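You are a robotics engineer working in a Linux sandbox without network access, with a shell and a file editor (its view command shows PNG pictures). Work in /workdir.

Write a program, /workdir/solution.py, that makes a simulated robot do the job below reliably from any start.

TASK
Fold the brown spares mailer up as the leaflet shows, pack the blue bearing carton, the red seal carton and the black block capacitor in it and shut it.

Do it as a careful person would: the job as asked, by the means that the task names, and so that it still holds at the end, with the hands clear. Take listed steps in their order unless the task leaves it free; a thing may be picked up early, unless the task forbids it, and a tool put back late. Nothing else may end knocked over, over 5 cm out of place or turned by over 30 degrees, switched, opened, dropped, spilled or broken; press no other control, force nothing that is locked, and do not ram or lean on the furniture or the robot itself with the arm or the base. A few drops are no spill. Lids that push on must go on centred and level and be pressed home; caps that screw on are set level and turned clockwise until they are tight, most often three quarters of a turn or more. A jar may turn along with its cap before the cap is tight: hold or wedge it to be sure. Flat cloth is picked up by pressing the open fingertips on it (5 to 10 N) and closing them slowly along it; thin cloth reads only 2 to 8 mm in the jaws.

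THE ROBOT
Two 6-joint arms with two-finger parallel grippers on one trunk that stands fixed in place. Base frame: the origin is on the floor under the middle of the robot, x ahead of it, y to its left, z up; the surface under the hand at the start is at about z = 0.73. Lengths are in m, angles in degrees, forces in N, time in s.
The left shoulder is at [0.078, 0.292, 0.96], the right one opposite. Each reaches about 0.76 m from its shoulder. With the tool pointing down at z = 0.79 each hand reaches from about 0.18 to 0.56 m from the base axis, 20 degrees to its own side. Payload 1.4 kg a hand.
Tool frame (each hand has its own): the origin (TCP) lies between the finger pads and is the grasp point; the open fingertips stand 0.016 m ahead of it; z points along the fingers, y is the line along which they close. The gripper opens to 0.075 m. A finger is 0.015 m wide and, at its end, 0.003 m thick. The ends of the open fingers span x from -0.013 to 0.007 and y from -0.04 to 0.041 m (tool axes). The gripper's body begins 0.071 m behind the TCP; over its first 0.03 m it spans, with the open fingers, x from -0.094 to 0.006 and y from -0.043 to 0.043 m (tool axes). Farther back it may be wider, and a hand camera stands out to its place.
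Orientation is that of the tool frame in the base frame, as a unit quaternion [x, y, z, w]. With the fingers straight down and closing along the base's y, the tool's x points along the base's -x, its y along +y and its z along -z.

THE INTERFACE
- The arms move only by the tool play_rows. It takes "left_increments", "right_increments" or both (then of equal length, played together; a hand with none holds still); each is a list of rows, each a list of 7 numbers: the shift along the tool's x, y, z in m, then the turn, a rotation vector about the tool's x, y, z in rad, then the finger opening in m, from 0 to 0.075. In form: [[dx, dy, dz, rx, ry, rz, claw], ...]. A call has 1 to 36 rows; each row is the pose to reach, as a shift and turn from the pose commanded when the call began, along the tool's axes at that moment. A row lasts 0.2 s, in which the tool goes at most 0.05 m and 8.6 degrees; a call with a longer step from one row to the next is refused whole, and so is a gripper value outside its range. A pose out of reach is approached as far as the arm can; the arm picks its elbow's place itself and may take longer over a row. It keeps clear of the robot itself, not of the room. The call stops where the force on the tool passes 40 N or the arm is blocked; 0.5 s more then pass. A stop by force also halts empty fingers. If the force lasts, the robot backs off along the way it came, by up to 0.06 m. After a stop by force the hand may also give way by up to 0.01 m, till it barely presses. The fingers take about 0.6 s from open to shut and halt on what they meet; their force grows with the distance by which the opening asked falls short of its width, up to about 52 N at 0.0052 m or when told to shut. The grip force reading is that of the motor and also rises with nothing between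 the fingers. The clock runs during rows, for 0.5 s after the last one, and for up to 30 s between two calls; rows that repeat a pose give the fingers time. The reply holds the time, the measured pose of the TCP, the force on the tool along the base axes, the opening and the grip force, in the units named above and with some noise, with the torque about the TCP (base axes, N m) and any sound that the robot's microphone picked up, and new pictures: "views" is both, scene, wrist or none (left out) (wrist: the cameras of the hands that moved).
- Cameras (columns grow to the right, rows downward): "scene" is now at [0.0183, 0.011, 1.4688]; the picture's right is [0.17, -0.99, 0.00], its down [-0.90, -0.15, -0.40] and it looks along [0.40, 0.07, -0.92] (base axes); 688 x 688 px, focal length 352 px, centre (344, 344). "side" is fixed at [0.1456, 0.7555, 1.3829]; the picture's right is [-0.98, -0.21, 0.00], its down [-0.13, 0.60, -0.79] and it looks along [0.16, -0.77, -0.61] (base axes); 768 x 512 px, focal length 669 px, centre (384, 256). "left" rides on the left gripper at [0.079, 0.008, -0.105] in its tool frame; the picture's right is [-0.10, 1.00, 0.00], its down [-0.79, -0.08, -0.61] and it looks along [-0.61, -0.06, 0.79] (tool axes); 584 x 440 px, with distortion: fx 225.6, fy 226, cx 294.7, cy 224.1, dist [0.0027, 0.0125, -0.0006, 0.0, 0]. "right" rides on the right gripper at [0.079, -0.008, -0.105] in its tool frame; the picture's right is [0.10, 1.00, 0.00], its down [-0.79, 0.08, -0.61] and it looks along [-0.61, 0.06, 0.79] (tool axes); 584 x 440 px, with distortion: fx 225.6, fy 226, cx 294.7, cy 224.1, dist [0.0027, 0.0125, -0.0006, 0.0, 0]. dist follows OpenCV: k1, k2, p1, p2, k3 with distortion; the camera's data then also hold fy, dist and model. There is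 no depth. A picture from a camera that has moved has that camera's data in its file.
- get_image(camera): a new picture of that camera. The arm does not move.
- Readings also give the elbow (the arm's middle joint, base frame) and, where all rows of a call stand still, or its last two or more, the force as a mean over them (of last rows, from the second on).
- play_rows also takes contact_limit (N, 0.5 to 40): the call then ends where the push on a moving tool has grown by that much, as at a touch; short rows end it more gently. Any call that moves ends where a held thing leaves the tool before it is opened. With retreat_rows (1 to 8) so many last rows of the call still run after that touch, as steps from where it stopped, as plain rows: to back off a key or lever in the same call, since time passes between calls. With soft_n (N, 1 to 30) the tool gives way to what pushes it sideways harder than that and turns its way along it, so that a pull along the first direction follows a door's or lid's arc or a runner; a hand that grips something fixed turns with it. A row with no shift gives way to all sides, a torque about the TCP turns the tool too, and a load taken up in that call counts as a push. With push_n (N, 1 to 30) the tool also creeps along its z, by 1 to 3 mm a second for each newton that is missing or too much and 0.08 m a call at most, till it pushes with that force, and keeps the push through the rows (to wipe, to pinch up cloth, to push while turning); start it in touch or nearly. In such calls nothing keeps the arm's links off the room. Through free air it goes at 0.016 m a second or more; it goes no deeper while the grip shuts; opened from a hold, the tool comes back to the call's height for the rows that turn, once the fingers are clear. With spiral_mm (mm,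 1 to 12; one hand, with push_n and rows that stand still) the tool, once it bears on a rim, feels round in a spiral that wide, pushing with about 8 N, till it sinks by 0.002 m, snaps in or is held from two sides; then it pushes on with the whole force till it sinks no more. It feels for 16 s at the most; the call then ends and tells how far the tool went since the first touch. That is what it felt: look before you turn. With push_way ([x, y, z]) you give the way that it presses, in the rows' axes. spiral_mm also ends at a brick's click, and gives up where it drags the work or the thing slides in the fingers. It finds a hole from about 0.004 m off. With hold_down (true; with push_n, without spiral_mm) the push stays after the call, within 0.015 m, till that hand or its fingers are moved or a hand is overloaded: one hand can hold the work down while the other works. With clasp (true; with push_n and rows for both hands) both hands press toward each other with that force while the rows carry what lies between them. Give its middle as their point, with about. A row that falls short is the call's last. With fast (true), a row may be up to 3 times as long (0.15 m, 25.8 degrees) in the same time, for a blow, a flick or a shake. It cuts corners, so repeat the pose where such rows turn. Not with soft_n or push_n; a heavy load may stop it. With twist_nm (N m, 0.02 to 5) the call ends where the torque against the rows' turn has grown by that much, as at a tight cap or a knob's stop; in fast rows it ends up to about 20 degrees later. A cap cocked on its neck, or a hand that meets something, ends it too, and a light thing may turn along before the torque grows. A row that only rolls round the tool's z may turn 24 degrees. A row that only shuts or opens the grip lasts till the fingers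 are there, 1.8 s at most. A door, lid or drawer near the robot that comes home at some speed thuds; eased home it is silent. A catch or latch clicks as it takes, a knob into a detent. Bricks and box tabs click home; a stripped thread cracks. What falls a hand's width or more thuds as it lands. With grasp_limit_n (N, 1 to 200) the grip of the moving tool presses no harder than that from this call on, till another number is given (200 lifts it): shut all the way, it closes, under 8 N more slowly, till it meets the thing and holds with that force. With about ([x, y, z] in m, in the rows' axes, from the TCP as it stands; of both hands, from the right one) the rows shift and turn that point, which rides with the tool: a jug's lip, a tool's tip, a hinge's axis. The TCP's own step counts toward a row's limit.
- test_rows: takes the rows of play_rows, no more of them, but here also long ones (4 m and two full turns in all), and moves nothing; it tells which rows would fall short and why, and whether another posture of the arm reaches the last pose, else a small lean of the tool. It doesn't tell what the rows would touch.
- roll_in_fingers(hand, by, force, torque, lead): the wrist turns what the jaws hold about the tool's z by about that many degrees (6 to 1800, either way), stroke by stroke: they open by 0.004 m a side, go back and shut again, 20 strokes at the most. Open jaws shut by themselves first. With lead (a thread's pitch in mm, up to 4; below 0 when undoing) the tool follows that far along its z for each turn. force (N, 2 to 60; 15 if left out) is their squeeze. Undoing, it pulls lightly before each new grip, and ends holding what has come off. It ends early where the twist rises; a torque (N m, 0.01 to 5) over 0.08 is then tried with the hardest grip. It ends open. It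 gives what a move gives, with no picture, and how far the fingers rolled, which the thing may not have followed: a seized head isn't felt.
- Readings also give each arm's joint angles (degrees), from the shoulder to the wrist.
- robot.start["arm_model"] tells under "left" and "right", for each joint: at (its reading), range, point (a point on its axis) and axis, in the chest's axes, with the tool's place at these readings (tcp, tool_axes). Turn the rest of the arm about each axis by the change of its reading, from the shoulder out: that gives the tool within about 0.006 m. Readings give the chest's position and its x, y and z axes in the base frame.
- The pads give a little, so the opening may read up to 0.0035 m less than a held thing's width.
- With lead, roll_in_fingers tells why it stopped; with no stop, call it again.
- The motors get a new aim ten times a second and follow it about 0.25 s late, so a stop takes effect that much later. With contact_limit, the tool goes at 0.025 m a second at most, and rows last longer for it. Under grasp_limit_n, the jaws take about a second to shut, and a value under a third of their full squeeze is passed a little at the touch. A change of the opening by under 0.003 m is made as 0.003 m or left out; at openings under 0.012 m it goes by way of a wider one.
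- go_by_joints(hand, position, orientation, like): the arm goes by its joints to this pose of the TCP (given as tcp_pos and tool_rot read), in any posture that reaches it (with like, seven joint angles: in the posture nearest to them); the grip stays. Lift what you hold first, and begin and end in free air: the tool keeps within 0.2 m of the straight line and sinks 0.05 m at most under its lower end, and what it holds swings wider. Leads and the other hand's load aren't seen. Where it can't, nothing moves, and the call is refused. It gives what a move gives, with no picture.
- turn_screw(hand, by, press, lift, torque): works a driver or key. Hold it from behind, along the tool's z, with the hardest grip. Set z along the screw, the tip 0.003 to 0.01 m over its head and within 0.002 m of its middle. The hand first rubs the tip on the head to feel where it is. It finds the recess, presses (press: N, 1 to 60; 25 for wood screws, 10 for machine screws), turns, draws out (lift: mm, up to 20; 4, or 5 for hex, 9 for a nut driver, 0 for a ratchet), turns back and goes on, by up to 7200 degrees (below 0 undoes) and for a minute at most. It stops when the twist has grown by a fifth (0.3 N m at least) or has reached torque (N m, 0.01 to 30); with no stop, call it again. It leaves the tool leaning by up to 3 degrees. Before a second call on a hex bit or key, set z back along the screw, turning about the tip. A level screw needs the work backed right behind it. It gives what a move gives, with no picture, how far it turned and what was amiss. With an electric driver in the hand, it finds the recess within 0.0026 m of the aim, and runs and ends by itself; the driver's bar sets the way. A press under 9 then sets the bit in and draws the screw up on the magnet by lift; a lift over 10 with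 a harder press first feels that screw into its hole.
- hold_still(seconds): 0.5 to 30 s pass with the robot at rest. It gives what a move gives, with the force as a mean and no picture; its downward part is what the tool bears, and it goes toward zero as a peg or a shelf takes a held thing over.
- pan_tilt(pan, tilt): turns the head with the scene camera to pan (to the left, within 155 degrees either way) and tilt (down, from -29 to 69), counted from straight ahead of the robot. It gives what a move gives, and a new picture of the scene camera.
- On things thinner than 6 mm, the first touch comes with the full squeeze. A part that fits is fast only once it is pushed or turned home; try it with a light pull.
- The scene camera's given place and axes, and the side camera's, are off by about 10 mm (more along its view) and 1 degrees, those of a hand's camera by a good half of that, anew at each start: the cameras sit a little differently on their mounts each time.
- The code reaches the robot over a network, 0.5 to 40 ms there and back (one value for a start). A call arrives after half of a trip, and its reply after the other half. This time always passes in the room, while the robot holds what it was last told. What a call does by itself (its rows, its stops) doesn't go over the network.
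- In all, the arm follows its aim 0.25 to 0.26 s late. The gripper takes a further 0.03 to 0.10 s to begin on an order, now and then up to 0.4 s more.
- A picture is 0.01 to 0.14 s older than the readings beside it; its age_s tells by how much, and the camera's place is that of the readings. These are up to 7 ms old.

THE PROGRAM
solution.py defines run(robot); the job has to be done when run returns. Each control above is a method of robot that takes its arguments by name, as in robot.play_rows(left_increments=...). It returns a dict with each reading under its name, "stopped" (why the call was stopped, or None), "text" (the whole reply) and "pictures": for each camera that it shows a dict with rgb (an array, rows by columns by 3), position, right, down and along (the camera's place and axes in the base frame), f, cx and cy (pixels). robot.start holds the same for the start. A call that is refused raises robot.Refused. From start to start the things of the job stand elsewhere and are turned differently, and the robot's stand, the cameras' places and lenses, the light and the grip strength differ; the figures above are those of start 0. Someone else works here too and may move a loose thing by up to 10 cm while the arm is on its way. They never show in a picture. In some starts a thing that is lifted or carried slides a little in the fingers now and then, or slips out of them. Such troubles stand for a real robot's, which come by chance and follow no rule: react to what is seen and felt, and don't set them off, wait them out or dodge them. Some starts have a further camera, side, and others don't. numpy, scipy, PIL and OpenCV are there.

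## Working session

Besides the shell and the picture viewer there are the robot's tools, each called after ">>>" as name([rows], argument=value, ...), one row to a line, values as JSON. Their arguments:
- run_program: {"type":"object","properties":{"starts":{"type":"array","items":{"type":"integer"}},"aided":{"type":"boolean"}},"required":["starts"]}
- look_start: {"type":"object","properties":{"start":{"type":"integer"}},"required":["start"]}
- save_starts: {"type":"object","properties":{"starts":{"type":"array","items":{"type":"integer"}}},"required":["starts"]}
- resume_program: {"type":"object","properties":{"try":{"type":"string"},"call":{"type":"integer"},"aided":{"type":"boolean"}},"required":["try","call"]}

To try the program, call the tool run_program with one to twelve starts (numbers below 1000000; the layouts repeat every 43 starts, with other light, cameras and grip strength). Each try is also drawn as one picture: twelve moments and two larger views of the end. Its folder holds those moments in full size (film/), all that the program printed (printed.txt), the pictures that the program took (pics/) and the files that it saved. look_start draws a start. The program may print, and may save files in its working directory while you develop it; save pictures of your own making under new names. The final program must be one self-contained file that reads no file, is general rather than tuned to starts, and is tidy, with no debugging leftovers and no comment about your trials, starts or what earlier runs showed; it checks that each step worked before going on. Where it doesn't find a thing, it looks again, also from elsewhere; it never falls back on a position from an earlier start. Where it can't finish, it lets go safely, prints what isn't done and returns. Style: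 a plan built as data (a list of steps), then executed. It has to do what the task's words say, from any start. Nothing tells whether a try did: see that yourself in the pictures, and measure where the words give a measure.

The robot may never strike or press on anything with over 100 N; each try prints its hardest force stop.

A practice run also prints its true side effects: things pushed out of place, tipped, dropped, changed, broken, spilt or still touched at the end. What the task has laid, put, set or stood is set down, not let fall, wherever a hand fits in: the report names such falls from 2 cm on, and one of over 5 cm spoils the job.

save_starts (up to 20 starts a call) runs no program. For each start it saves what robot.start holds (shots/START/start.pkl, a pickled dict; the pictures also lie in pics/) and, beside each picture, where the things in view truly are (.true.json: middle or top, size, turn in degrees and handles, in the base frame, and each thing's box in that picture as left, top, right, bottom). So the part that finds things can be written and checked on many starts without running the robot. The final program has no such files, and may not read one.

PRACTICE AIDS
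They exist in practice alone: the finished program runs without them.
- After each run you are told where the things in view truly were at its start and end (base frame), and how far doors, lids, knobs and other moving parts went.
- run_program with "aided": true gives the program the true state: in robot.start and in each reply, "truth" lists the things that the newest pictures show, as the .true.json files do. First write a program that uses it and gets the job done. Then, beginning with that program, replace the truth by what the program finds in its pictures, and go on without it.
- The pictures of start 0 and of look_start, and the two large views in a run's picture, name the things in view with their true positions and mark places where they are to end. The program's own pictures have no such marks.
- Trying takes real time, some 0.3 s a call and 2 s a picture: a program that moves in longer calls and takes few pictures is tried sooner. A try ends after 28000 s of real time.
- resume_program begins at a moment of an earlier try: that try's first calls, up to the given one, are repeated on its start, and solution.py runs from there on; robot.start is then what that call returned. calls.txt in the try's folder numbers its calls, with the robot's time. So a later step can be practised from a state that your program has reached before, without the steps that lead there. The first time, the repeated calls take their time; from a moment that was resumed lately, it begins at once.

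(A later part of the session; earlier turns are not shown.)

>>> run_program(starts=[274,275,276,277,278,279,280,281,282,283,284,285])

```text
start 274: the program ran to its end; ended at 720 s after 537 calls; force stops 0; side effects: none; picture: runs/131_start274/film.png
truly, at the start (base frame, m): brown spares mailer middle [0.317, -0.139, 0.731], turned -74.0 degrees; blue bearing carton middle [0.428, 0.222, 0.738], turned 84.0 degrees; brown spares mailer inside top [0.32, -0.138, 0.733], turned -74.0 degrees; red seal carton middle [0.425, 0.124, 0.74], turned 28.0 degrees; black block capacitor middle [0.57, -0.366, 0.739], turned -55.0 degrees; brown spares mailer left inner wall middle [0.263, 0.048, 0.731], turned to -0.0 degrees (shut 90.0, open 0.0); brown spares mailer right outer wall middle [0.351, -0.259, 0.731], turned to -0.0 degrees (shut 90.0, open 0.0); brown spares mailer left wall top middle [0.273, 0.015, 0.731], turned to -0.0 degrees (shut 90.0, open 0.0); brown spares mailer right back ear middle [0.426, -0.224, 0.731], turned to 0.0 degrees (shut 90.0, open 0.0); brown spares mailer right wall top middle [0.361, -0.292, 0.731], turned to -0.0 degrees (shut 90.0, open 0.0); brown spares mailer left back ear middle [0.364, -0.008, 0.731], turned to 0.0 degrees (shut 90.0, open 0.0); brown spares mailer right front ear middle [0.269, -0.269, 0.731], turned to -0.0 degrees (shut 90.0, open 0.0); brown spares mailer left outer wall middle [0.282, -0.019, 0.731], turned to -0.0 degrees (shut 90.0, open 0.0); brown spares mailer back wall middle [0.397, -0.116, 0.731], turned to -0.0 degrees (shut 90.0, open 0.0); brown spares mailer front wall middle [0.237, -0.162, 0.731], turned to 0.0 degrees (shut 90.0, open 0.0); brown spares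 mailer right inner wall middle [0.37, -0.325, 0.731], turned to -0.0 degrees (shut 90.0, open 0.0)
truly, at the end (base frame, m): brown spares mailer middle [0.372, 0.009, 0.731], turned -85.0 degrees; blue bearing carton middle [0.358, 0.051, 0.741], turned 97.0 degrees; brown spares mailer inside top [0.376, 0.009, 0.733], turned -85.0 degrees; red seal carton middle [0.365, 0.006, 0.743], turned 3.0 degrees; black block capacitor middle [0.366, -0.039, 0.742], turned 6.0 degrees; large former block middle [0.32, 0.39, 0.736], turned -8.0 degrees; brown spares mailer right wall top middle [0.381, -0.081, 0.795], turned to 80.7 degrees (shut 90.0, open 0.0); brown spares mailer left wall top middle [0.364, 0.099, 0.795], turned to 79.6 degrees (shut 90.0, open 0.0); brown spares mailer right front ear middle [0.351, -0.084, 0.762], turned to 89.5 degrees (shut 90.0, open 0.0); brown spares mailer left front ear middle [0.334, 0.096, 0.762], turned to 89.5 degrees (shut 90.0, open 0.0); brown spares mailer right outer wall middle [0.381, -0.084, 0.763], turned to 89.6 degrees (shut 90.0, open 0.0); brown spares mailer left outer wall middle [0.363, 0.102, 0.763], turned to 89.6 degrees (shut 90.0, open 0.0); brown spares mailer right inner wall middle [0.38, -0.077, 0.765], turned to 98.6 degrees (shut 90.0, open 0.0); brown spares mailer left inner wall middle [0.364, 0.095, 0.765], turned to 99.6 degrees (shut 90.0, open 0.0); brown spares mailer right lid wing middle [0.381, -0.067, 0.77], turned to 103.2 degrees (shut 90.0, open 0.0); brown spares mailer left lid wing middle [0.366, 0.087, 0.77], turned to 98.7 degrees (shut 90.0, open 0.0)
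truly, parts that move: brown spares mailer left inner wall turns from 90 (shut) to 0 (open) degrees: -0 at the start, -0 to 111.3 on the way, 99.6 at the end; brown spares mailer right outer wall turns from 90 (shut) to 0 (open) degrees: -0 at the start, -0 to 90.4 on the way, 89.6 at the end; brown spares mailer left wall top turns from 90 (shut) to 0 (open) degrees: -0 at the start, -0.1 to 98 on the way, 79.6 at the end; brown spares mailer right back ear turns from 90 (shut) to 0 (open) degrees: 0 at the start, 0 to 170.6 on the way, 89.5 at the end; brown spares mailer right wall top turns from 90 (shut) to 0 (open) degrees: -0 at the start, -0.1 to 98.1 on the way, 80.7 at the end; brown spares mailer left back ear turns from 90 (shut) to 0 (open) degrees: 0 at the start, -0.3 to 169.5 on the way, 89.5 at the end; brown spares mailer right front ear turns from 90 (shut) to 0 (open) degrees: -0 at the start, -0 to 170.1 on the way, 89.5 at the end; brown spares mailer left outer wall turns from 90 (shut) to 0 (open) degrees: -0 at the start, -4.9 to 90.4 on the way, 89.6 at the end
19 [319-334] FAIL 380,1,-91 lid-5 :: pack the blue bearing carton: the blue bearing carton slipped out
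   blu None
23 [444-462] FAIL 381,-6,-94 tuck1 :: fold the tuck flap: the tuck flap does not stay in
UNDONE []

start 275: the program ran to its end; ended at 648 s after 487 calls; force stops 0; side effects: none; picture: runs/131_start275/film.png
truly, at the start (base frame, m): brown spares mailer middle [0.414, -0.034, 0.731], turned -107.0 degrees; blue bearing carton middle [0.564, 0.141, 0.738], turned 61.0 degrees; brown spares mailer inside top [0.417, -0.035, 0.733], turned -107.0 degrees; red seal carton middle [0.486, 0.284, 0.74], turned 44.0 degrees; black block capacitor middle [0.46, -0.33, 0.739], turned 111.0 degrees; brown spares mailer right front ear middle [0.303, -0.118, 0.731], turned to -0.0 degrees (shut 90.0, open 0.0); brown spares mailer right outer wall middle [0.378, -0.154, 0.731], turned to -0.0 degrees (shut 90.0, open 0.0); brown spares mailer right wall top middle [0.368, -0.187, 0.731], turned to -0.0 degrees (shut 90.0, open 0.0); brown spares mailer front wall middle [0.334, -0.01, 0.731], turned to 0.0 degrees (shut 90.0, open 0.0); brown spares mailer right inner wall middle [0.358, -0.22, 0.731], turned to -0.0 degrees (shut 90.0, open 0.0); brown spares mailer right back ear middle [0.46, -0.165, 0.731], turned to 0.0 degrees (shut 90.0, open 0.0); brown spares mailer back wall middle [0.493, -0.058, 0.731], turned to -0.0 degrees (shut 90.0, open 0.0); brown spares mailer left front ear middle [0.368, 0.097, 0.731], turned to -0.0 degrees (shut 90.0, open 0.0); large former block middle [0.42, 0.44, 0.736], turned -8.0 degrees; brown spares mailer left outer wall middle [0.449, 0.086, 0.731], turned to -0.0 degrees (shut 90.0, open 0.0); brown spares mailer right lid wing middle [0.541, -0.181, 0.731], turned to 0.0 degrees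 (shut 90.0, open 0.0)
truly, at the end (base frame, m): brown spares mailer middle [0.373, -0.004, 0.731], turned -86.0 degrees; blue bearing carton middle [0.37, 0.041, 0.741], turned 94.0 degrees; brown spares mailer inside top [0.377, -0.004, 0.733], turned -86.0 degrees; red seal carton middle [0.373, -0.003, 0.743], turned 1.0 degrees; black block capacitor middle [0.375, -0.048, 0.742], turned 3.0 degrees; brown spares mailer right wall top middle [0.379, -0.094, 0.795], turned to 80.2 degrees (shut 90.0, open 0.0); brown spares mailer left wall top middle [0.367, 0.086, 0.795], turned to 79.8 degrees (shut 90.0, open 0.0); brown spares mailer right front ear middle [0.349, -0.096, 0.762], turned to 89.5 degrees (shut 90.0, open 0.0); brown spares mailer right outer wall middle [0.379, -0.097, 0.763], turned to 89.6 degrees (shut 90.0, open 0.0); brown spares mailer left front ear middle [0.337, 0.084, 0.762], turned to 89.5 degrees (shut 90.0, open 0.0); brown spares mailer right inner wall middle [0.378, -0.09, 0.765], turned to 99.1 degrees (shut 90.0, open 0.0); brown spares mailer left outer wall middle [0.366, 0.089, 0.763], turned to 89.6 degrees (shut 90.0, open 0.0); brown spares mailer right lid wing middle [0.379, -0.081, 0.77], turned to 103.2 degrees (shut 90.0, open 0.0); brown spares mailer left inner wall middle [0.367, 0.082, 0.765], turned to 99.5 degrees (shut 90.0, open 0.0); brown spares mailer left lid wing middle [0.369, 0.074, 0.769], turned to 99.2 degrees (shut 90.0, open 0.0); brown spares mailer left back ear middle [0.395, 0.088, 0.761], turned to 89.5 degrees (shut 90.0, open 0.0)
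truly, parts that move: brown spares mailer right front ear turns from 90 (shut) to 0 (open) degrees: -0 at the start, -0 to 172 on the way, 89.5 at the end; brown spares mailer right outer wall turns from 90 (shut) to 0 (open) degrees: -0 at the start, -0 to 90.4 on the way, 89.6 at the end; brown spares mailer right wall top turns from 90 (shut) to 0 (open) degrees: -0 at the start, -0.1 to 98 on the way, 80.2 at the end; brown spares mailer front wall turns from 90 (shut) to 0 (open) degrees: 0 at the start, -27.5 to 91.5 on the way, 89.2 at the end; brown spares mailer right inner wall turns from 90 (shut) to 0 (open) degrees: -0 at the start, -0 to 111.1 on the way, 99.1 at the end; brown spares mailer right back ear turns from 90 (shut) to 0 (open) degrees: 0 at the start, 0 to 170.1 on the way, 89.4 at the end; brown spares mailer back wall turns from 90 (shut) to 0 (open) degrees: -0 at the start, -0 to 138.8 on the way, 91.2 at the end; brown spares mailer left front ear turns from 90 (shut) to 0 (open) degrees: -0 at the start, -0 to 172 on the way, 89.5 at the end
7 [86-120] FAIL 377,-3,-94 front-1 :: raise the front wall: the front wall's edge slipped from the fingers
   [457] REACH left  row 1 (row 1: the arm can't take that pose from this posture; short by 0.0 m and 3.0 degrees)
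UNDONE []

start 276: the program ran to its end; ended at 686 s after 505 calls; force stops 0; side effects: none; picture: runs/131_start276/film.png
truly, at the start (base frame, m): brown spares mailer middle [0.427, 0.117, 0.731], turned -97.0 degrees; blue bearing carton middle [0.721, 0.392, 0.738], turned -114.0 degrees; brown spares mailer inside top [0.431, 0.116, 0.733], turned -97.0 degrees; red seal carton middle [0.4, 0.484, 0.74], turned 81.0 degrees; black block capacitor middle [0.441, -0.261, 0.739], turned -56.0 degrees; brown spares mailer right front ear middle [0.333, 0.014, 0.731], turned to -0.0 degrees (shut 90.0, open 0.0); brown spares mailer left front ear middle [0.359, 0.238, 0.731], turned to -0.0 degrees (shut 90.0, open 0.0); brown spares mailer right outer wall middle [0.413, -0.007, 0.731], turned to -0.0 degrees (shut 90.0, open 0.0); brown spares mailer right wall top middle [0.409, -0.042, 0.731], turned to -0.0 degrees (shut 90.0, open 0.0); brown spares mailer right inner wall middle [0.405, -0.076, 0.731], turned to -0.0 degrees (shut 90.0, open 0.0); brown spares mailer front wall middle [0.345, 0.126, 0.731], turned to -0.0 degrees (shut 90.0, open 0.0); brown spares mailer left outer wall middle [0.441, 0.241, 0.731], turned to -0.0 degrees (shut 90.0, open 0.0); brown spares mailer left wall top middle [0.445, 0.276, 0.731], turned to -0.0 degrees (shut 90.0, open 0.0); brown spares mailer left inner wall middle [0.449, 0.309, 0.731], turned to -0.0 degrees (shut 90.0, open 0.0); brown spares mailer right back ear middle [0.495, -0.004, 0.731], turned to 0.0 degrees (shut 90.0, open 0.0); brown spares mailer left back ear middle [0.521, 0.219, 0.731], turned to 0.0 degrees (shut 90.0, open 0.0)
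truly, at the end (base frame, m): brown spares mailer middle [0.389, 0.004, 0.731], turned -88.0 degrees; blue bearing carton middle [0.384, 0.048, 0.741], turned -89.0 degrees; brown spares mailer inside top [0.393, 0.005, 0.733], turned -88.0 degrees; red seal carton middle [0.383, 0.005, 0.743], turned 88.0 degrees; black block capacitor middle [0.391, -0.041, 0.742], turned -179.0 degrees; brown spares mailer right wall top middle [0.392, -0.086, 0.795], turned to 80.5 degrees (shut 90.0, open 0.0); brown spares mailer left wall top middle [0.386, 0.095, 0.795], turned to 80.8 degrees (shut 90.0, open 0.0); brown spares mailer left front ear middle [0.356, 0.094, 0.762], turned to 89.5 degrees (shut 90.0, open 0.0); brown spares mailer right outer wall middle [0.392, -0.089, 0.763], turned to 89.6 degrees (shut 90.0, open 0.0); brown spares mailer left outer wall middle [0.386, 0.098, 0.763], turned to 89.6 degrees (shut 90.0, open 0.0); brown spares mailer right inner wall middle [0.392, -0.082, 0.765], turned to 98.7 degrees (shut 90.0, open 0.0); brown spares mailer left inner wall middle [0.386, 0.091, 0.765], turned to 98.5 degrees (shut 90.0, open 0.0); brown spares mailer right lid wing middle [0.393, -0.072, 0.77], turned to 103.2 degrees (shut 90.0, open 0.0); brown spares mailer left lid wing middle [0.387, 0.083, 0.77], turned to 99.6 degrees (shut 90.0, open 0.0); brown spares mailer right back ear middle [0.42, -0.085, 0.761], turned to 89.5 degrees (shut 90.0, open 0.0); brown spares mailer left back ear middle [0.414, 0.096, 0.761], turned to 89.5 degrees (shut 90.0, open 0.0)
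truly, parts that move: brown spares mailer right front ear turns from 90 (shut) to 0 (open) degrees: -0 at the start, -0 to 172 on the way, 89.5 at the end; brown spares mailer left front ear turns from 90 (shut) to 0 (open) degrees: -0 at the start, -0 to 172 on the way, 89.5 at the end; brown spares mailer right outer wall turns from 90 (shut) to 0 (open) degrees: -0 at the start, -0 to 90.4 on the way, 89.6 at the end; brown spares mailer right wall top turns from 90 (shut) to 0 (open) degrees: -0 at the start, -0.1 to 98 on the way, 80.5 at the end; brown spares mailer right inner wall turns from 90 (shut) to 0 (open) degrees: -0 at the start, -0 to 110.4 on the way, 98.7 at the end; brown spares mailer front wall turns from 90 (shut) to 0 (open) degrees: -0 at the start, -26 to 89.5 on the way, 89.2 at the end; brown spares mailer left outer wall turns from 90 (shut) to 0 (open) degrees: -0 at the start, -4.2 to 90.4 on the way, 89.6 at the end; brown spares mailer left wall top turns from 90 (shut) to 0 (open) degrees: -0 at the start, -0 to 98.1 on the way, 80.8 at the end
1 [3-35] FAIL 424,113,-97 :: learn the hands' and cameras' errors: the pictures of the blank do not agree
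UNDONE []

start 277: the program ran to its end; ended at 612 s after 451 calls; force stops 0; side effects: none; picture: runs/131_start277/film.png
truly, at the start (base frame, m): brown spares mailer middle [0.453, 0.036, 0.731], turned -65.0 degrees; blue bearing carton middle [0.46, 0.246, 0.738], turned -89.0 degrees; brown spares mailer inside top [0.456, 0.038, 0.733], turned -65.0 degrees; red seal carton middle [0.496, 0.316, 0.74], turned -172.0 degrees; black block capacitor middle [0.449, -0.331, 0.739], turned 60.0 degrees; brown spares mailer left wall top middle [0.385, 0.181, 0.731], turned to -0.0 degrees (shut 90.0, open 0.0); brown spares mailer left inner wall middle [0.37, 0.212, 0.731], turned to -0.0 degrees (shut 90.0, open 0.0); brown spares mailer left outer wall middle [0.4, 0.15, 0.731], turned to -0.0 degrees (shut 90.0, open 0.0); brown spares mailer left front ear middle [0.331, 0.104, 0.731], turned to -0.0 degrees (shut 90.0, open 0.0); brown spares mailer right front ear middle [0.427, -0.1, 0.731], turned to -0.0 degrees (shut 90.0, open 0.0); brown spares mailer front wall middle [0.378, 0.001, 0.731], turned to 0.0 degrees (shut 90.0, open 0.0); brown spares mailer left back ear middle [0.479, 0.173, 0.731], turned to 0.0 degrees (shut 90.0, open 0.0); brown spares mailer right outer wall middle [0.506, -0.077, 0.731], turned to -0.0 degrees (shut 90.0, open 0.0); brown spares mailer right wall top middle [0.521, -0.108, 0.731], turned to -0.0 degrees (shut 90.0, open 0.0); brown spares mailer back wall middle [0.528, 0.072, 0.731], turned to -0.0 degrees (shut 90.0, open 0.0); brown spares mailer left lid wing middle [0.557, 0.201, 0.731], turned to 0.0 degrees (shut 90.0, open 0.0)
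truly, at the end (base frame, m): brown spares mailer middle [0.379, 0.003, 0.731], turned -86.0 degrees; blue bearing carton middle [0.376, 0.045, 0.741], turned -88.0 degrees; brown spares mailer inside top [0.383, 0.003, 0.733], turned -86.0 degrees; red seal carton middle [0.381, 0.002, 0.743], turned 179.0 degrees; black block capacitor middle [0.384, -0.043, 0.742], turned 4.0 degrees; brown spares mailer right wall top middle [0.385, -0.087, 0.795], turned to 80.2 degrees (shut 90.0, open 0.0); brown spares mailer left wall top middle [0.373, 0.093, 0.795], turned to 80.1 degrees (shut 90.0, open 0.0); brown spares mailer right front ear middle [0.356, -0.089, 0.762], turned to 89.5 degrees (shut 90.0, open 0.0); brown spares mailer left front ear middle [0.344, 0.091, 0.762], turned to 89.5 degrees (shut 90.0, open 0.0); brown spares mailer right outer wall middle [0.385, -0.091, 0.763], turned to 89.6 degrees (shut 90.0, open 0.0); brown spares mailer right inner wall middle [0.385, -0.084, 0.765], turned to 99.0 degrees (shut 90.0, open 0.0); brown spares mailer left outer wall middle [0.373, 0.096, 0.763], turned to 89.6 degrees (shut 90.0, open 0.0); brown spares mailer right lid wing middle [0.385, -0.074, 0.77], turned to 103.2 degrees (shut 90.0, open 0.0); brown spares mailer left inner wall middle [0.373, 0.089, 0.765], turned to 99.1 degrees (shut 90.0, open 0.0); brown spares mailer left lid wing middle [0.375, 0.081, 0.77], turned to 99.0 degrees (shut 90.0, open 0.0); brown spares mailer right back ear middle [0.413, -0.085, 0.761], turned to 89.5 degrees (shut 90.0, open 0.0)
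truly, parts that move: brown spares mailer left wall top turns from 90 (shut) to 0 (open) degrees: -0 at the start, -0.1 to 98.1 on the way, 80.1 at the end; brown spares mailer left inner wall turns from 90 (shut) to 0 (open) degrees: -0 at the start, -0 to 110.9 on the way, 99.1 at the end; brown spares mailer left outer wall turns from 90 (shut) to 0 (open) degrees: -0 at the start, -4.9 to 90.4 on the way, 89.6 at the end; brown spares mailer left front ear turns from 90 (shut) to 0 (open) degrees: -0 at the start, -0 to 172 on the way, 89.5 at the end; brown spares mailer right front ear turns from 90 (shut) to 0 (open) degrees: -0 at the start, -0 to 172 on the way, 89.5 at the end; brown spares mailer front wall turns from 90 (shut) to 0 (open) degrees: 0 at the start, -27.5 to 90 on the way, 89.2 at the end; brown spares mailer left back ear turns from 90 (shut) to 0 (open) degrees: 0 at the start, -0.2 to 170.1 on the way, 89.5 at the end; brown spares mailer right outer wall turns from 90 (shut) to 0 (open) degrees: -0 at the start, -0 to 90.4 on the way, 89.6 at the end
UNDONE []

start 278: the program ran to its end; ended at 616 s after 451 calls; force stops 0; side effects: none; picture: runs/131_start278/film.png
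truly, at the start (base frame, m): brown spares mailer middle [0.278, 0.091, 0.731], turned -99.0 degrees; blue bearing carton middle [0.234, 0.34, 0.738], turned 145.0 degrees; brown spares mailer inside top [0.282, 0.091, 0.733], turned -99.0 degrees; red seal carton middle [0.424, 0.275, 0.74], turned 75.0 degrees; black block capacitor middle [0.4, -0.139, 0.739], turned 51.0 degrees; brown spares mailer right outer wall middle [0.258, -0.032, 0.731], turned to -0.0 degrees (shut 90.0, open 0.0); brown spares mailer left inner wall middle [0.31, 0.282, 0.731], turned to -0.0 degrees (shut 90.0, open 0.0); brown spares mailer left wall top middle [0.304, 0.249, 0.731], turned to -0.0 degrees (shut 90.0, open 0.0); brown spares mailer right wall top middle [0.252, -0.067, 0.731], turned to -0.0 degrees (shut 90.0, open 0.0); brown spares mailer right back ear middle [0.34, -0.033, 0.731], turned to 0.0 degrees (shut 90.0, open 0.0); brown spares mailer left outer wall middle [0.299, 0.215, 0.731], turned to -0.0 degrees (shut 90.0, open 0.0); brown spares mailer right inner wall middle [0.246, -0.1, 0.731], turned to -0.0 degrees (shut 90.0, open 0.0); brown spares mailer left front ear middle [0.216, 0.216, 0.731], turned to -0.0 degrees (shut 90.0, open 0.0); brown spares mailer right front ear middle [0.179, -0.006, 0.731], turned to -0.0 degrees (shut 90.0, open 0.0); brown spares mailer back wall middle [0.36, 0.078, 0.731], turned to -0.0 degrees (shut 90.0, open 0.0); brown spares mailer left back ear middle [0.377, 0.189, 0.731], turned to 0.0 degrees (shut 90.0, open 0.0)
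truly, at the end (base frame, m): brown spares mailer middle [0.383, 0.001, 0.731], turned -85.0 degrees; blue bearing carton middle [0.377, 0.044, 0.741], turned -176.0 degrees; red seal carton middle [0.385, 0.002, 0.743], turned 90.0 degrees; black block capacitor middle [0.388, -0.044, 0.742], turned 6.0 degrees; brown spares mailer right wall top middle [0.392, -0.089, 0.795], turned to 80.6 degrees (shut 90.0, open 0.0); brown spares mailer left wall top middle [0.375, 0.091, 0.795], turned to 79.5 degrees (shut 90.0, open 0.0); brown spares mailer right front ear middle [0.363, -0.091, 0.762], turned to 89.5 degrees (shut 90.0, open 0.0); brown spares mailer left front ear middle [0.346, 0.088, 0.762], turned to 89.5 degrees (shut 90.0, open 0.0); brown spares mailer right outer wall middle [0.392, -0.092, 0.763], turned to 89.6 degrees (shut 90.0, open 0.0); brown spares mailer left outer wall middle [0.375, 0.094, 0.763], turned to 89.7 degrees (shut 90.0, open 0.0); brown spares mailer right inner wall middle [0.392, -0.085, 0.765], turned to 98.7 degrees (shut 90.0, open 0.0); brown spares mailer left inner wall middle [0.375, 0.087, 0.765], turned to 99.7 degrees (shut 90.0, open 0.0); brown spares mailer right lid wing middle [0.392, -0.075, 0.77], turned to 103.2 degrees (shut 90.0, open 0.0); brown spares mailer left lid wing middle [0.377, 0.079, 0.77], turned to 98.9 degrees (shut 90.0, open 0.0); brown spares mailer left back ear middle [0.403, 0.094, 0.761], turned to 89.5 degrees (shut 90.0, open 0.0); brown spares mailer front wall middle [0.332, -0.004, 0.763], turned to 89.2 degrees (shut 90.0, open 0.0)
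truly, parts that move: brown spares mailer right outer wall turns from 90 (shut) to 0 (open) degrees: -0 at the start, -0.1 to 90.4 on the way, 89.6 at the end; brown spares mailer left inner wall turns from 90 (shut) to 0 (open) degrees: -0 at the start, -0 to 111.9 on the way, 99.7 at the end; brown spares mailer left wall top turns from 90 (shut) to 0 (open) degrees: -0 at the start, -0.1 to 98.1 on the way, 79.5 at the end; brown spares mailer right wall top turns from 90 (shut) to 0 (open) degrees: -0 at the start, -0.1 to 98.6 on the way, 80.6 at the end; brown spares mailer right back ear turns from 90 (shut) to 0 (open) degrees: 0 at the start, 0 to 170 on the way, 89.5 at the end; brown spares mailer left outer wall turns from 90 (shut) to 0 (open) degrees: -0 at the start, -5.1 to 90.4 on the way, 89.7 at the end; brown spares mailer right inner wall turns from 90 (shut) to 0 (open) degrees: -0 at the start, -0 to 111.8 on the way, 98.7 at the end; brown spares mailer left front ear turns from 90 (shut) to 0 (open) degrees: -0 at the start, -0 to 172 on the way, 89.5 at the end
UNDONE []

start 279: the program ran to its end; ended at 598 s after 436 calls; force stops 0; side effects: none; picture: runs/131_start279/film.png
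truly, at the start (base frame, m): brown spares mailer middle [0.249, -0.035, 0.731], turned -95.0 degrees; blue bearing carton middle [0.517, 0.211, 0.738], turned 1.0 degrees; brown spares mailer inside top [0.253, -0.035, 0.733], turned -95.0 degrees; red seal carton middle [0.387, 0.171, 0.74], turned 29.0 degrees; black block capacitor middle [0.236, -0.428, 0.739], turned 103.0 degrees; brown spares mailer left inner wall middle [0.265, 0.158, 0.731], turned to -0.0 degrees (shut 90.0, open 0.0); large former block middle [0.27, 0.44, 0.736], turned -8.0 degrees; brown spares mailer left wall top middle [0.263, 0.124, 0.731], turned to -0.0 degrees (shut 90.0, open 0.0); brown spares mailer left front ear middle [0.177, 0.084, 0.731], turned to -0.0 degrees (shut 90.0, open 0.0); brown spares mailer left outer wall middle [0.26, 0.09, 0.731], turned to -0.0 degrees (shut 90.0, open 0.0); brown spares mailer right back ear middle [0.321, -0.154, 0.731], turned to 0.0 degrees (shut 90.0, open 0.0); brown spares mailer right outer wall middle [0.239, -0.16, 0.731], turned to -0.0 degrees (shut 90.0, open 0.0); small former block middle [0.28, 0.54, 0.736], turned 8.0 degrees; brown spares mailer right wall top middle [0.236, -0.194, 0.731], turned to -0.0 degrees (shut 90.0, open 0.0); steel clamp collar middle [0.395, 0.455, 0.735], turned -90.0 degrees; brown spares mailer right inner wall middle [0.233, -0.228, 0.731], turned to -0.0 degrees (shut 90.0, open 0.0)
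truly, at the end (base frame, m): brown spares mailer middle [0.373, 0.005, 0.731], turned -84.0 degrees; blue bearing carton middle [0.368, 0.048, 0.741], turned 6.0 degrees; brown spares mailer inside top [0.377, 0.005, 0.733], turned -84.0 degrees; red seal carton middle [0.376, 0.006, 0.743], turned 2.0 degrees; black block capacitor middle [0.379, -0.043, 0.742], turned -175.0 degrees; brown spares mailer right wall top middle [0.383, -0.085, 0.795], turned to 81.1 degrees (shut 90.0, open 0.0); brown spares mailer left wall top middle [0.364, 0.094, 0.795], turned to 80.1 degrees (shut 90.0, open 0.0); brown spares mailer right front ear middle [0.354, -0.088, 0.762], turned to 89.5 degrees (shut 90.0, open 0.0); large former block middle [0.27, 0.44, 0.736], turned -8.0 degrees; brown spares mailer left front ear middle [0.335, 0.091, 0.762], turned to 89.5 degrees (shut 90.0, open 0.0); brown spares mailer right outer wall middle [0.383, -0.088, 0.763], turned to 89.6 degrees (shut 90.0, open 0.0); brown spares mailer left outer wall middle [0.363, 0.098, 0.763], turned to 89.6 degrees (shut 90.0, open 0.0); brown spares mailer right inner wall middle [0.382, -0.081, 0.765], turned to 98.2 degrees (shut 90.0, open 0.0); brown spares mailer left inner wall middle [0.364, 0.09, 0.765], turned to 99.2 degrees (shut 90.0, open 0.0); brown spares mailer right lid wing middle [0.383, -0.072, 0.77], turned to 103.2 degrees (shut 90.0, open 0.0); brown spares mailer left lid wing middle [0.366, 0.083, 0.77], turned to 99.3 degrees (shut 90.0, open 0.0)
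truly, parts that move: brown spares mailer left inner wall turns from 90 (shut) to 0 (open) degrees: -0 at the start, -0 to 110.7 on the way, 99.2 at the end; brown spares mailer left wall top turns from 90 (shut) to 0 (open) degrees: -0 at the start, -0.1 to 98.1 on the way, 80.1 at the end; brown spares mailer left front ear turns from 90 (shut) to 0 (open) degrees: -0 at the start, -0 to 172 on the way, 89.5 at the end; brown spares mailer left outer wall turns from 90 (shut) to 0 (open) degrees: -0 at the start, -4.4 to 90.4 on the way, 89.6 at the end; brown spares mailer right back ear turns from 90 (shut) to 0 (open) degrees: 0 at the start, 0 to 170.4 on the way, 89.5 at the end; brown spares mailer right outer wall turns from 90 (shut) to 0 (open) degrees: -0 at the start, -0 to 90.4 on the way, 89.6 at the end; brown spares mailer right wall top turns from 90 (shut) to 0 (open) degrees: -0 at the start, -0.1 to 98.2 on the way, 81.1 at the end; brown spares mailer right inner wall turns from 90 (shut) to 0 (open) degrees: -0 at the start, -0 to 108.7 on the way, 98.2 at the end
   [403] REACH left  row 1 (row 1: the arm can't take that pose from this posture; short by 0.0 m and 3.0 degrees)
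UNDONE []

start 280: the program ran to its end; ended at 563 s after 407 calls; force stops 0; side effects: none; picture: runs/131_start280/film.png
truly, at the start (base frame, m): brown spares mailer middle [0.32, 0.029, 0.731], turned -118.0 degrees; blue bearing carton middle [0.294, 0.39, 0.738], turned 175.0 degrees; brown spares mailer inside top [0.323, 0.027, 0.733], turned -118.0 degrees; red seal carton middle [0.549, 0.314, 0.74], turned 79.0 degrees; black block capacitor middle [0.476, -0.25, 0.739], turned -111.0 degrees; brown spares mailer right back ear middle [0.338, -0.109, 0.731], turned to 0.0 degrees (shut 90.0, open 0.0); brown spares mailer right outer wall middle [0.261, -0.081, 0.731], turned to -0.0 degrees (shut 90.0, open 0.0); brown spares mailer right wall top middle [0.244, -0.112, 0.731], turned to -0.0 degrees (shut 90.0, open 0.0); brown spares mailer back wall middle [0.393, -0.01, 0.731], turned to -0.0 degrees (shut 90.0, open 0.0); brown spares mailer right lid wing middle [0.415, -0.141, 0.731], turned to 0.0 degrees (shut 90.0, open 0.0); brown spares mailer right inner wall middle [0.228, -0.141, 0.731], turned to -0.0 degrees (shut 90.0, open 0.0); brown spares mailer right front ear middle [0.195, -0.031, 0.731], turned to -0.0 degrees (shut 90.0, open 0.0); brown spares mailer lid middle [0.465, -0.049, 0.731], turned to -0.0 degrees (shut 90.0, open 0.0); brown spares mailer front wall middle [0.247, 0.068, 0.731], turned to 0.0 degrees (shut 90.0, open 0.0); brown spares mailer left front ear middle [0.301, 0.167, 0.731], turned to -0.0 degrees (shut 90.0, open 0.0); brown spares mailer left back ear middle [0.445, 0.09, 0.731], turned to 0.0 degrees (shut 90.0, open 0.0)
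truly, at the end (base frame, m): brown spares mailer middle [0.378, -0.01, 0.731], turned -91.0 degrees; blue bearing carton middle [0.377, 0.034, 0.741], turned 88.0 degrees; red seal carton middle [0.38, -0.009, 0.743], turned 85.0 degrees; black block capacitor middle [0.382, -0.056, 0.742], turned 177.0 degrees; brown spares mailer right wall top middle [0.377, -0.1, 0.795], turned to 80.2 degrees (shut 90.0, open 0.0); brown spares mailer left wall top middle [0.38, 0.08, 0.795], turned to 80.3 degrees (shut 90.0, open 0.0); brown spares mailer right front ear middle [0.348, -0.1, 0.762], turned to 89.5 degrees (shut 90.0, open 0.0); brown spares mailer left front ear middle [0.35, 0.08, 0.762], turned to 89.5 degrees (shut 90.0, open 0.0); brown spares mailer right outer wall middle [0.377, -0.104, 0.763], turned to 89.6 degrees (shut 90.0, open 0.0); brown spares mailer right inner wall middle [0.377, -0.097, 0.765], turned to 99.0 degrees (shut 90.0, open 0.0); brown spares mailer left outer wall middle [0.38, 0.083, 0.763], turned to 89.6 degrees (shut 90.0, open 0.0); brown spares mailer right lid wing middle [0.379, -0.087, 0.77], turned to 103.2 degrees (shut 90.0, open 0.0); brown spares mailer left inner wall middle [0.379, 0.076, 0.765], turned to 99.0 degrees (shut 90.0, open 0.0); brown spares mailer left lid wing middle [0.381, 0.068, 0.77], turned to 98.9 degrees (shut 90.0, open 0.0); brown spares mailer right back ear middle [0.405, -0.101, 0.761], turned to 89.5 degrees (shut 90.0, open 0.0); brown spares mailer left back ear middle [0.408, 0.079, 0.761], turned to 89.5 degrees (shut 90.0, open 0.0)
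truly, parts that move: brown spares mailer right back ear turns from 90 (shut) to 0 (open) degrees: 0 at the start, 0 to 169.2 on the way, 89.5 at the end; brown spares mailer right outer wall turns from 90 (shut) to 0 (open) degrees: -0 at the start, -0.1 to 90.4 on the way, 89.6 at the end; brown spares mailer right wall top turns from 90 (shut) to 0 (open) degrees: -0 at the start, -0 to 98.2 on the way, 80.2 at the end; brown spares mailer back wall turns from 90 (shut) to 0 (open) degrees: -0 at the start, -0 to 138.8 on the way, 91.2 at the end; brown spares mailer right lid wing turns from 90 (shut) to 0 (open) degrees: 0 at the start, 0 to 172 on the way, 103.2 at the end; brown spares mailer right inner wall turns from 90 (shut) to 0 (open) degrees: -0 at the start, -0 to 110.4 on the way, 99 at the end; brown spares mailer right front ear turns from 90 (shut) to 0 (open) degrees: -0 at the start, -0 to 171.8 on the way, 89.5 at the end; brown spares mailer lid turns from 90 (shut) to 0 (open) degrees: -0 at the start, -0.7 to 91.5 on the way, 91.5 at the end
   [182] REACH left  row 1 (row 1: the arm can't take that pose from this posture; short by 0.0 m and 3.0 degrees)
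UNDONE []

start 281: the program ran to its end; ended at 609 s after 446 calls; force stops 0; side effects: none; picture: runs/131_start281/film.png
truly, at the start (base frame, m): brown spares mailer middle [0.347, -0.127, 0.731], turned -111.0 degrees; blue bearing carton middle [0.569, 0.077, 0.738], turned 22.0 degrees; brown spares mailer inside top [0.35, -0.128, 0.733], turned -111.0 degrees; red seal carton middle [0.49, 0.145, 0.74], turned 141.0 degrees; black block capacitor middle [0.364, -0.419, 0.739], turned -123.0 degrees; small former block middle [0.38, 0.49, 0.736], turned 8.0 degrees; large former block middle [0.37, 0.39, 0.736], turned -8.0 degrees; steel clamp collar middle [0.495, 0.405, 0.735], turned -90.0 degrees; medium former block middle [0.53, 0.495, 0.736], turned 0.0 degrees; brass wing nut middle [0.57, 0.38, 0.744], turned -65.0 degrees; brown spares mailer right front ear middle [0.23, -0.202, 0.731], turned to -0.0 degrees (shut 90.0, open 0.0); brown spares mailer front wall middle [0.27, -0.097, 0.731], turned to 0.0 degrees (shut 90.0, open 0.0); brown spares mailer right outer wall middle [0.301, -0.243, 0.731], turned to -0.0 degrees (shut 90.0, open 0.0); brown spares mailer right wall top middle [0.288, -0.276, 0.731], turned to -0.0 degrees (shut 90.0, open 0.0); brown spares mailer right back ear middle [0.381, -0.261, 0.731], turned to 0.0 degrees (shut 90.0, open 0.0); brown spares mailer back wall middle [0.424, -0.157, 0.731], turned to -0.0 degrees (shut 90.0, open 0.0)
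truly, at the end (base frame, m): brown spares mailer middle [0.383, -0.012, 0.731], turned -89.0 degrees; blue bearing carton middle [0.381, 0.031, 0.741], turned 0.0 degrees; brown spares mailer inside top [0.387, -0.012, 0.733], turned -89.0 degrees; red seal carton middle [0.384, -0.013, 0.743], turned 178.0 degrees; black block capacitor middle [0.387, -0.061, 0.742], turned -178.0 degrees; brown spares mailer right wall top middle [0.385, -0.103, 0.795], turned to 80.4 degrees (shut 90.0, open 0.0); brown spares mailer left wall top middle [0.382, 0.078, 0.795], turned to 79.8 degrees (shut 90.0, open 0.0); large former block middle [0.37, 0.39, 0.736], turned -8.0 degrees; brown spares mailer right front ear middle [0.356, -0.103, 0.762], turned to 89.5 degrees (shut 90.0, open 0.0); brown spares mailer left front ear middle [0.353, 0.077, 0.762], turned to 89.5 degrees (shut 90.0, open 0.0); brown spares mailer right outer wall middle [0.385, -0.106, 0.763], turned to 89.6 degrees (shut 90.0, open 0.0); brown spares mailer left outer wall middle [0.382, 0.081, 0.763], turned to 89.6 degrees (shut 90.0, open 0.0); brown spares mailer right inner wall middle [0.385, -0.099, 0.765], turned to 98.9 degrees (shut 90.0, open 0.0); brown spares mailer left inner wall middle [0.382, 0.074, 0.765], turned to 99.5 degrees (shut 90.0, open 0.0); brown spares mailer right lid wing middle [0.386, -0.089, 0.77], turned to 103.2 degrees (shut 90.0, open 0.0); brown spares mailer left lid wing middle [0.383, 0.066, 0.77], turned to 99.2 degrees (shut 90.0, open 0.0)
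truly, parts that move: brown spares mailer right front ear turns from 90 (shut) to 0 (open) degrees: -0 at the start, -0 to 172 on the way, 89.5 at the end; brown spares mailer front wall turns from 90 (shut) to 0 (open) degrees: 0 at the start, -26.8 to 90.2 on the way, 89.2 at the end; brown spares mailer right outer wall turns from 90 (shut) to 0 (open) degrees: -0 at the start, -0 to 90.4 on the way, 89.6 at the end; brown spares mailer right wall top turns from 90 (shut) to 0 (open) degrees: -0 at the start, -0.1 to 98.3 on the way, 80.4 at the end; brown spares mailer right back ear turns from 90 (shut) to 0 (open) degrees: 0 at the start, 0 to 168.3 on the way, 89.4 at the end; brown spares mailer back wall turns from 90 (shut) to 0 (open) degrees: -0 at the start, -0 to 139 on the way, 91.2 at the end; brown spares mailer right inner wall turns from 90 (shut) to 0 (open) degrees: -0 at the start, -0 to 110.3 on the way, 98.9 at the end; brown spares mailer right lid wing turns from 90 (shut) to 0 (open) degrees: 0 at the start, 0 to 172 on the way, 103.2 at the end
UNDONE []

start 282: the program ran to its end; ended at 654 s after 493 calls; force stops 1, the hardest at 43 N; side effects: none; picture: runs/131_start282/film.png
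truly, at the start (base frame, m): brown spares mailer middle [0.416, -0.067, 0.731], turned -22.0 degrees; blue bearing carton middle [0.587, 0.374, 0.738], turned -113.0 degrees; brown spares mailer inside top [0.418, -0.063, 0.733], turned -22.0 degrees; red seal carton middle [0.583, 0.209, 0.74], turned 33.0 degrees; black block capacitor middle [0.307, -0.237, 0.739], turned -66.0 degrees; brown spares mailer left front ear middle [0.281, -0.101, 0.731], turned to -0.0 degrees (shut 90.0, open 0.0); brown spares mailer left lid wing middle [0.38, 0.124, 0.731], turned to 0.0 degrees (shut 90.0, open 0.0); brown spares mailer front wall middle [0.385, -0.144, 0.731], turned to 0.0 degrees (shut 90.0, open 0.0); brown spares mailer left outer wall middle [0.3, -0.021, 0.731], turned to -0.0 degrees (shut 90.0, open 0.0); brown spares mailer left wall top middle [0.268, -0.008, 0.731], turned to -0.0 degrees (shut 90.0, open 0.0); brown spares mailer left back ear middle [0.342, 0.05, 0.731], turned to 0.0 degrees (shut 90.0, open 0.0); brown spares mailer left inner wall middle [0.236, 0.005, 0.731], turned to -0.0 degrees (shut 90.0, open 0.0); brown spares mailer tuck flap middle [0.506, 0.158, 0.731], turned to -0.0 degrees (shut 90.0, open 0.0); brown spares mailer lid middle [0.477, 0.086, 0.731], turned to -0.0 degrees (shut 90.0, open 0.0); brown spares mailer back wall middle [0.447, 0.01, 0.731], turned to -0.0 degrees (shut 90.0, open 0.0); brown spares mailer right front ear middle [0.49, -0.185, 0.731], turned to -0.0 degrees (shut 90.0, open 0.0)
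truly, at the end (base frame, m): brown spares mailer middle [0.389, 0.003, 0.731], turned -87.0 degrees; blue bearing carton middle [0.389, 0.047, 0.741], turned -88.0 degrees; brown spares mailer inside top [0.393, 0.003, 0.733], turned -87.0 degrees; black block capacitor middle [0.39, -0.046, 0.742], turned 3.0 degrees; brown spares mailer right wall top middle [0.394, -0.087, 0.795], turned to 80.0 degrees (shut 90.0, open 0.0); brown spares mailer left wall top middle [0.384, 0.093, 0.795], turned to 80.9 degrees (shut 90.0, open 0.0); brown spares mailer left front ear middle [0.355, 0.091, 0.762], turned to 89.5 degrees (shut 90.0, open 0.0); brown spares mailer left outer wall middle [0.384, 0.096, 0.763], turned to 89.6 degrees (shut 90.0, open 0.0); brown spares mailer right outer wall middle [0.394, -0.09, 0.763], turned to 89.6 degrees (shut 90.0, open 0.0); brown spares mailer right inner wall middle [0.394, -0.083, 0.765], turned to 99.2 degrees (shut 90.0, open 0.0); brown spares mailer left inner wall middle [0.384, 0.089, 0.765], turned to 98.4 degrees (shut 90.0, open 0.0); brown spares mailer left lid wing middle [0.386, 0.081, 0.77], turned to 98.8 degrees (shut 90.0, open 0.0); brown spares mailer right lid wing middle [0.395, -0.074, 0.77], turned to 103.2 degrees (shut 90.0, open 0.0); brown spares mailer left back ear middle [0.412, 0.095, 0.761], turned to 89.5 degrees (shut 90.0, open 0.0); brown spares mailer right back ear middle [0.422, -0.085, 0.761], turned to 89.5 degrees (shut 90.0, open 0.0); large former block middle [0.37, 0.49, 0.736], turned -8.0 degrees
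truly, parts that move: brown spares mailer left front ear turns from 90 (shut) to 0 (open) degrees: -0 at the start, -0 to 172 on the way, 89.5 at the end; brown spares mailer left lid wing turns from 90 (shut) to 0 (open) degrees: 0 at the start, -1.1 to 172 on the way, 98.8 at the end; brown spares mailer front wall turns from 90 (shut) to 0 (open) degrees: 0 at the start, -25 to 92.2 on the way, 89.2 at the end; brown spares mailer left outer wall turns from 90 (shut) to 0 (open) degrees: -0 at the start, -3.9 to 90.4 on the way, 89.6 at the end; brown spares mailer left wall top turns from 90 (shut) to 0 (open) degrees: -0 at the start, -0.1 to 98.2 on the way, 80.9 at the end; brown spares mailer left back ear turns from 90 (shut) to 0 (open) degrees: 0 at the start, -0.1 to 170.2 on the way, 89.5 at the end; brown spares mailer left inner wall turns from 90 (shut) to 0 (open) degrees: -0 at the start, -0 to 110.9 on the way, 98.4 at the end; brown spares mailer tuck flap turns from 90 (shut) to 0 (open) degrees: -0 at the start, -0 to 156.4 on the way, 88.1 at the end
4 [36-46] FAIL 408,-74,-23 :: move the red seal carton aside: the hand missed the red seal carton
   [144] REACH right row 1 (row 1: the arm can't take that pose from this posture; short by 0.0 m and 6.0 degrees)
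   [166] STOP row 1 (right hand): the force on the tool passed its limit at
19 [344-359] FAIL 387,0,-90 lid-3 :: pack the blue bearing carton: the blue bearing carton slipped out
   blu None
UNDONE []

start 283: the program ran to its end; ended at 579 s after 429 calls; force stops 0; side effects: none; picture: runs/131_start283/film.png
truly, at the start (base frame, m): brown spares mailer middle [0.428, -0.097, 0.731], turned -114.0 degrees; blue bearing carton middle [0.459, 0.213, 0.738], turned 10.0 degrees; brown spares mailer inside top [0.432, -0.098, 0.733], turned -114.0 degrees; red seal carton middle [0.29, 0.055, 0.74], turned 105.0 degrees; black block capacitor middle [0.601, -0.376, 0.739], turned -124.0 degrees; brown spares mailer right wall top middle [0.363, -0.243, 0.731], turned to -0.0 degrees (shut 90.0, open 0.0); brown spares mailer right outer wall middle [0.377, -0.211, 0.731], turned to -0.0 degrees (shut 90.0, open 0.0); brown spares mailer right inner wall middle [0.349, -0.274, 0.731], turned to -0.0 degrees (shut 90.0, open 0.0); brown spares mailer right front ear middle [0.308, -0.166, 0.731], turned to -0.0 degrees (shut 90.0, open 0.0); brown spares mailer left front ear middle [0.399, 0.039, 0.731], turned to -0.0 degrees (shut 90.0, open 0.0); brown spares mailer right back ear middle [0.457, -0.233, 0.731], turned to 0.0 degrees (shut 90.0, open 0.0); brown spares mailer front wall middle [0.353, -0.063, 0.731], turned to 0.0 degrees (shut 90.0, open 0.0); brown spares mailer left outer wall middle [0.479, 0.018, 0.731], turned to -0.0 degrees (shut 90.0, open 0.0); brown spares mailer left wall top middle [0.493, 0.049, 0.731], turned to -0.0 degrees (shut 90.0, open 0.0); brown spares mailer back wall middle [0.504, -0.13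, 0.731], turned to -0.0 degrees (shut 90.0, open 0.0); brown spares mailer right lid wing middle [0.535, -0.259, 0.731], turned to 0.0 degrees (shut 90.0, open 0.0)
truly, at the end (base frame, m): brown spares mailer middle [0.377, 0.006, 0.731], turned -87.0 degrees; brown spares mailer inside top [0.381, 0.007, 0.733], turned -87.0 degrees; red seal carton middle [0.379, 0.008, 0.743], turned -180.0 degrees; black block capacitor middle [0.38, -0.04, 0.742], turned -177.0 degrees; brown spares mailer right wall top middle [0.382, -0.084, 0.795], turned to 81.1 degrees (shut 90.0, open 0.0); brown spares mailer left wall top middle [0.372, 0.096, 0.795], turned to 79.7 degrees (shut 90.0, open 0.0); large former block middle [0.37, 0.39, 0.736], turned -8.0 degrees; brown spares mailer right front ear middle [0.353, -0.085, 0.762], turned to 89.5 degrees (shut 90.0, open 0.0); brown spares mailer left front ear middle [0.342, 0.095, 0.762], turned to 89.5 degrees (shut 90.0, open 0.0); brown spares mailer right outer wall middle [0.382, -0.087, 0.763], turned to 89.6 degrees (shut 90.0, open 0.0); brown spares mailer left outer wall middle [0.371, 0.1, 0.763], turned to 89.6 degrees (shut 90.0, open 0.0); brown spares mailer right inner wall middle [0.382, -0.08, 0.765], turned to 98.2 degrees (shut 90.0, open 0.0); brown spares mailer left inner wall middle [0.372, 0.093, 0.765], turned to 99.5 degrees (shut 90.0, open 0.0); brown spares mailer right lid wing middle [0.383, -0.07, 0.77], turned to 103.2 degrees (shut 90.0, open 0.0); brown spares mailer left lid wing middle [0.374, 0.085, 0.77], turned to 99.1 degrees (shut 90.0, open 0.0); brown spares mailer left back ear middle [0.4, 0.098, 0.761], turned to 89.5 degrees (shut 90.0, open 0.0)
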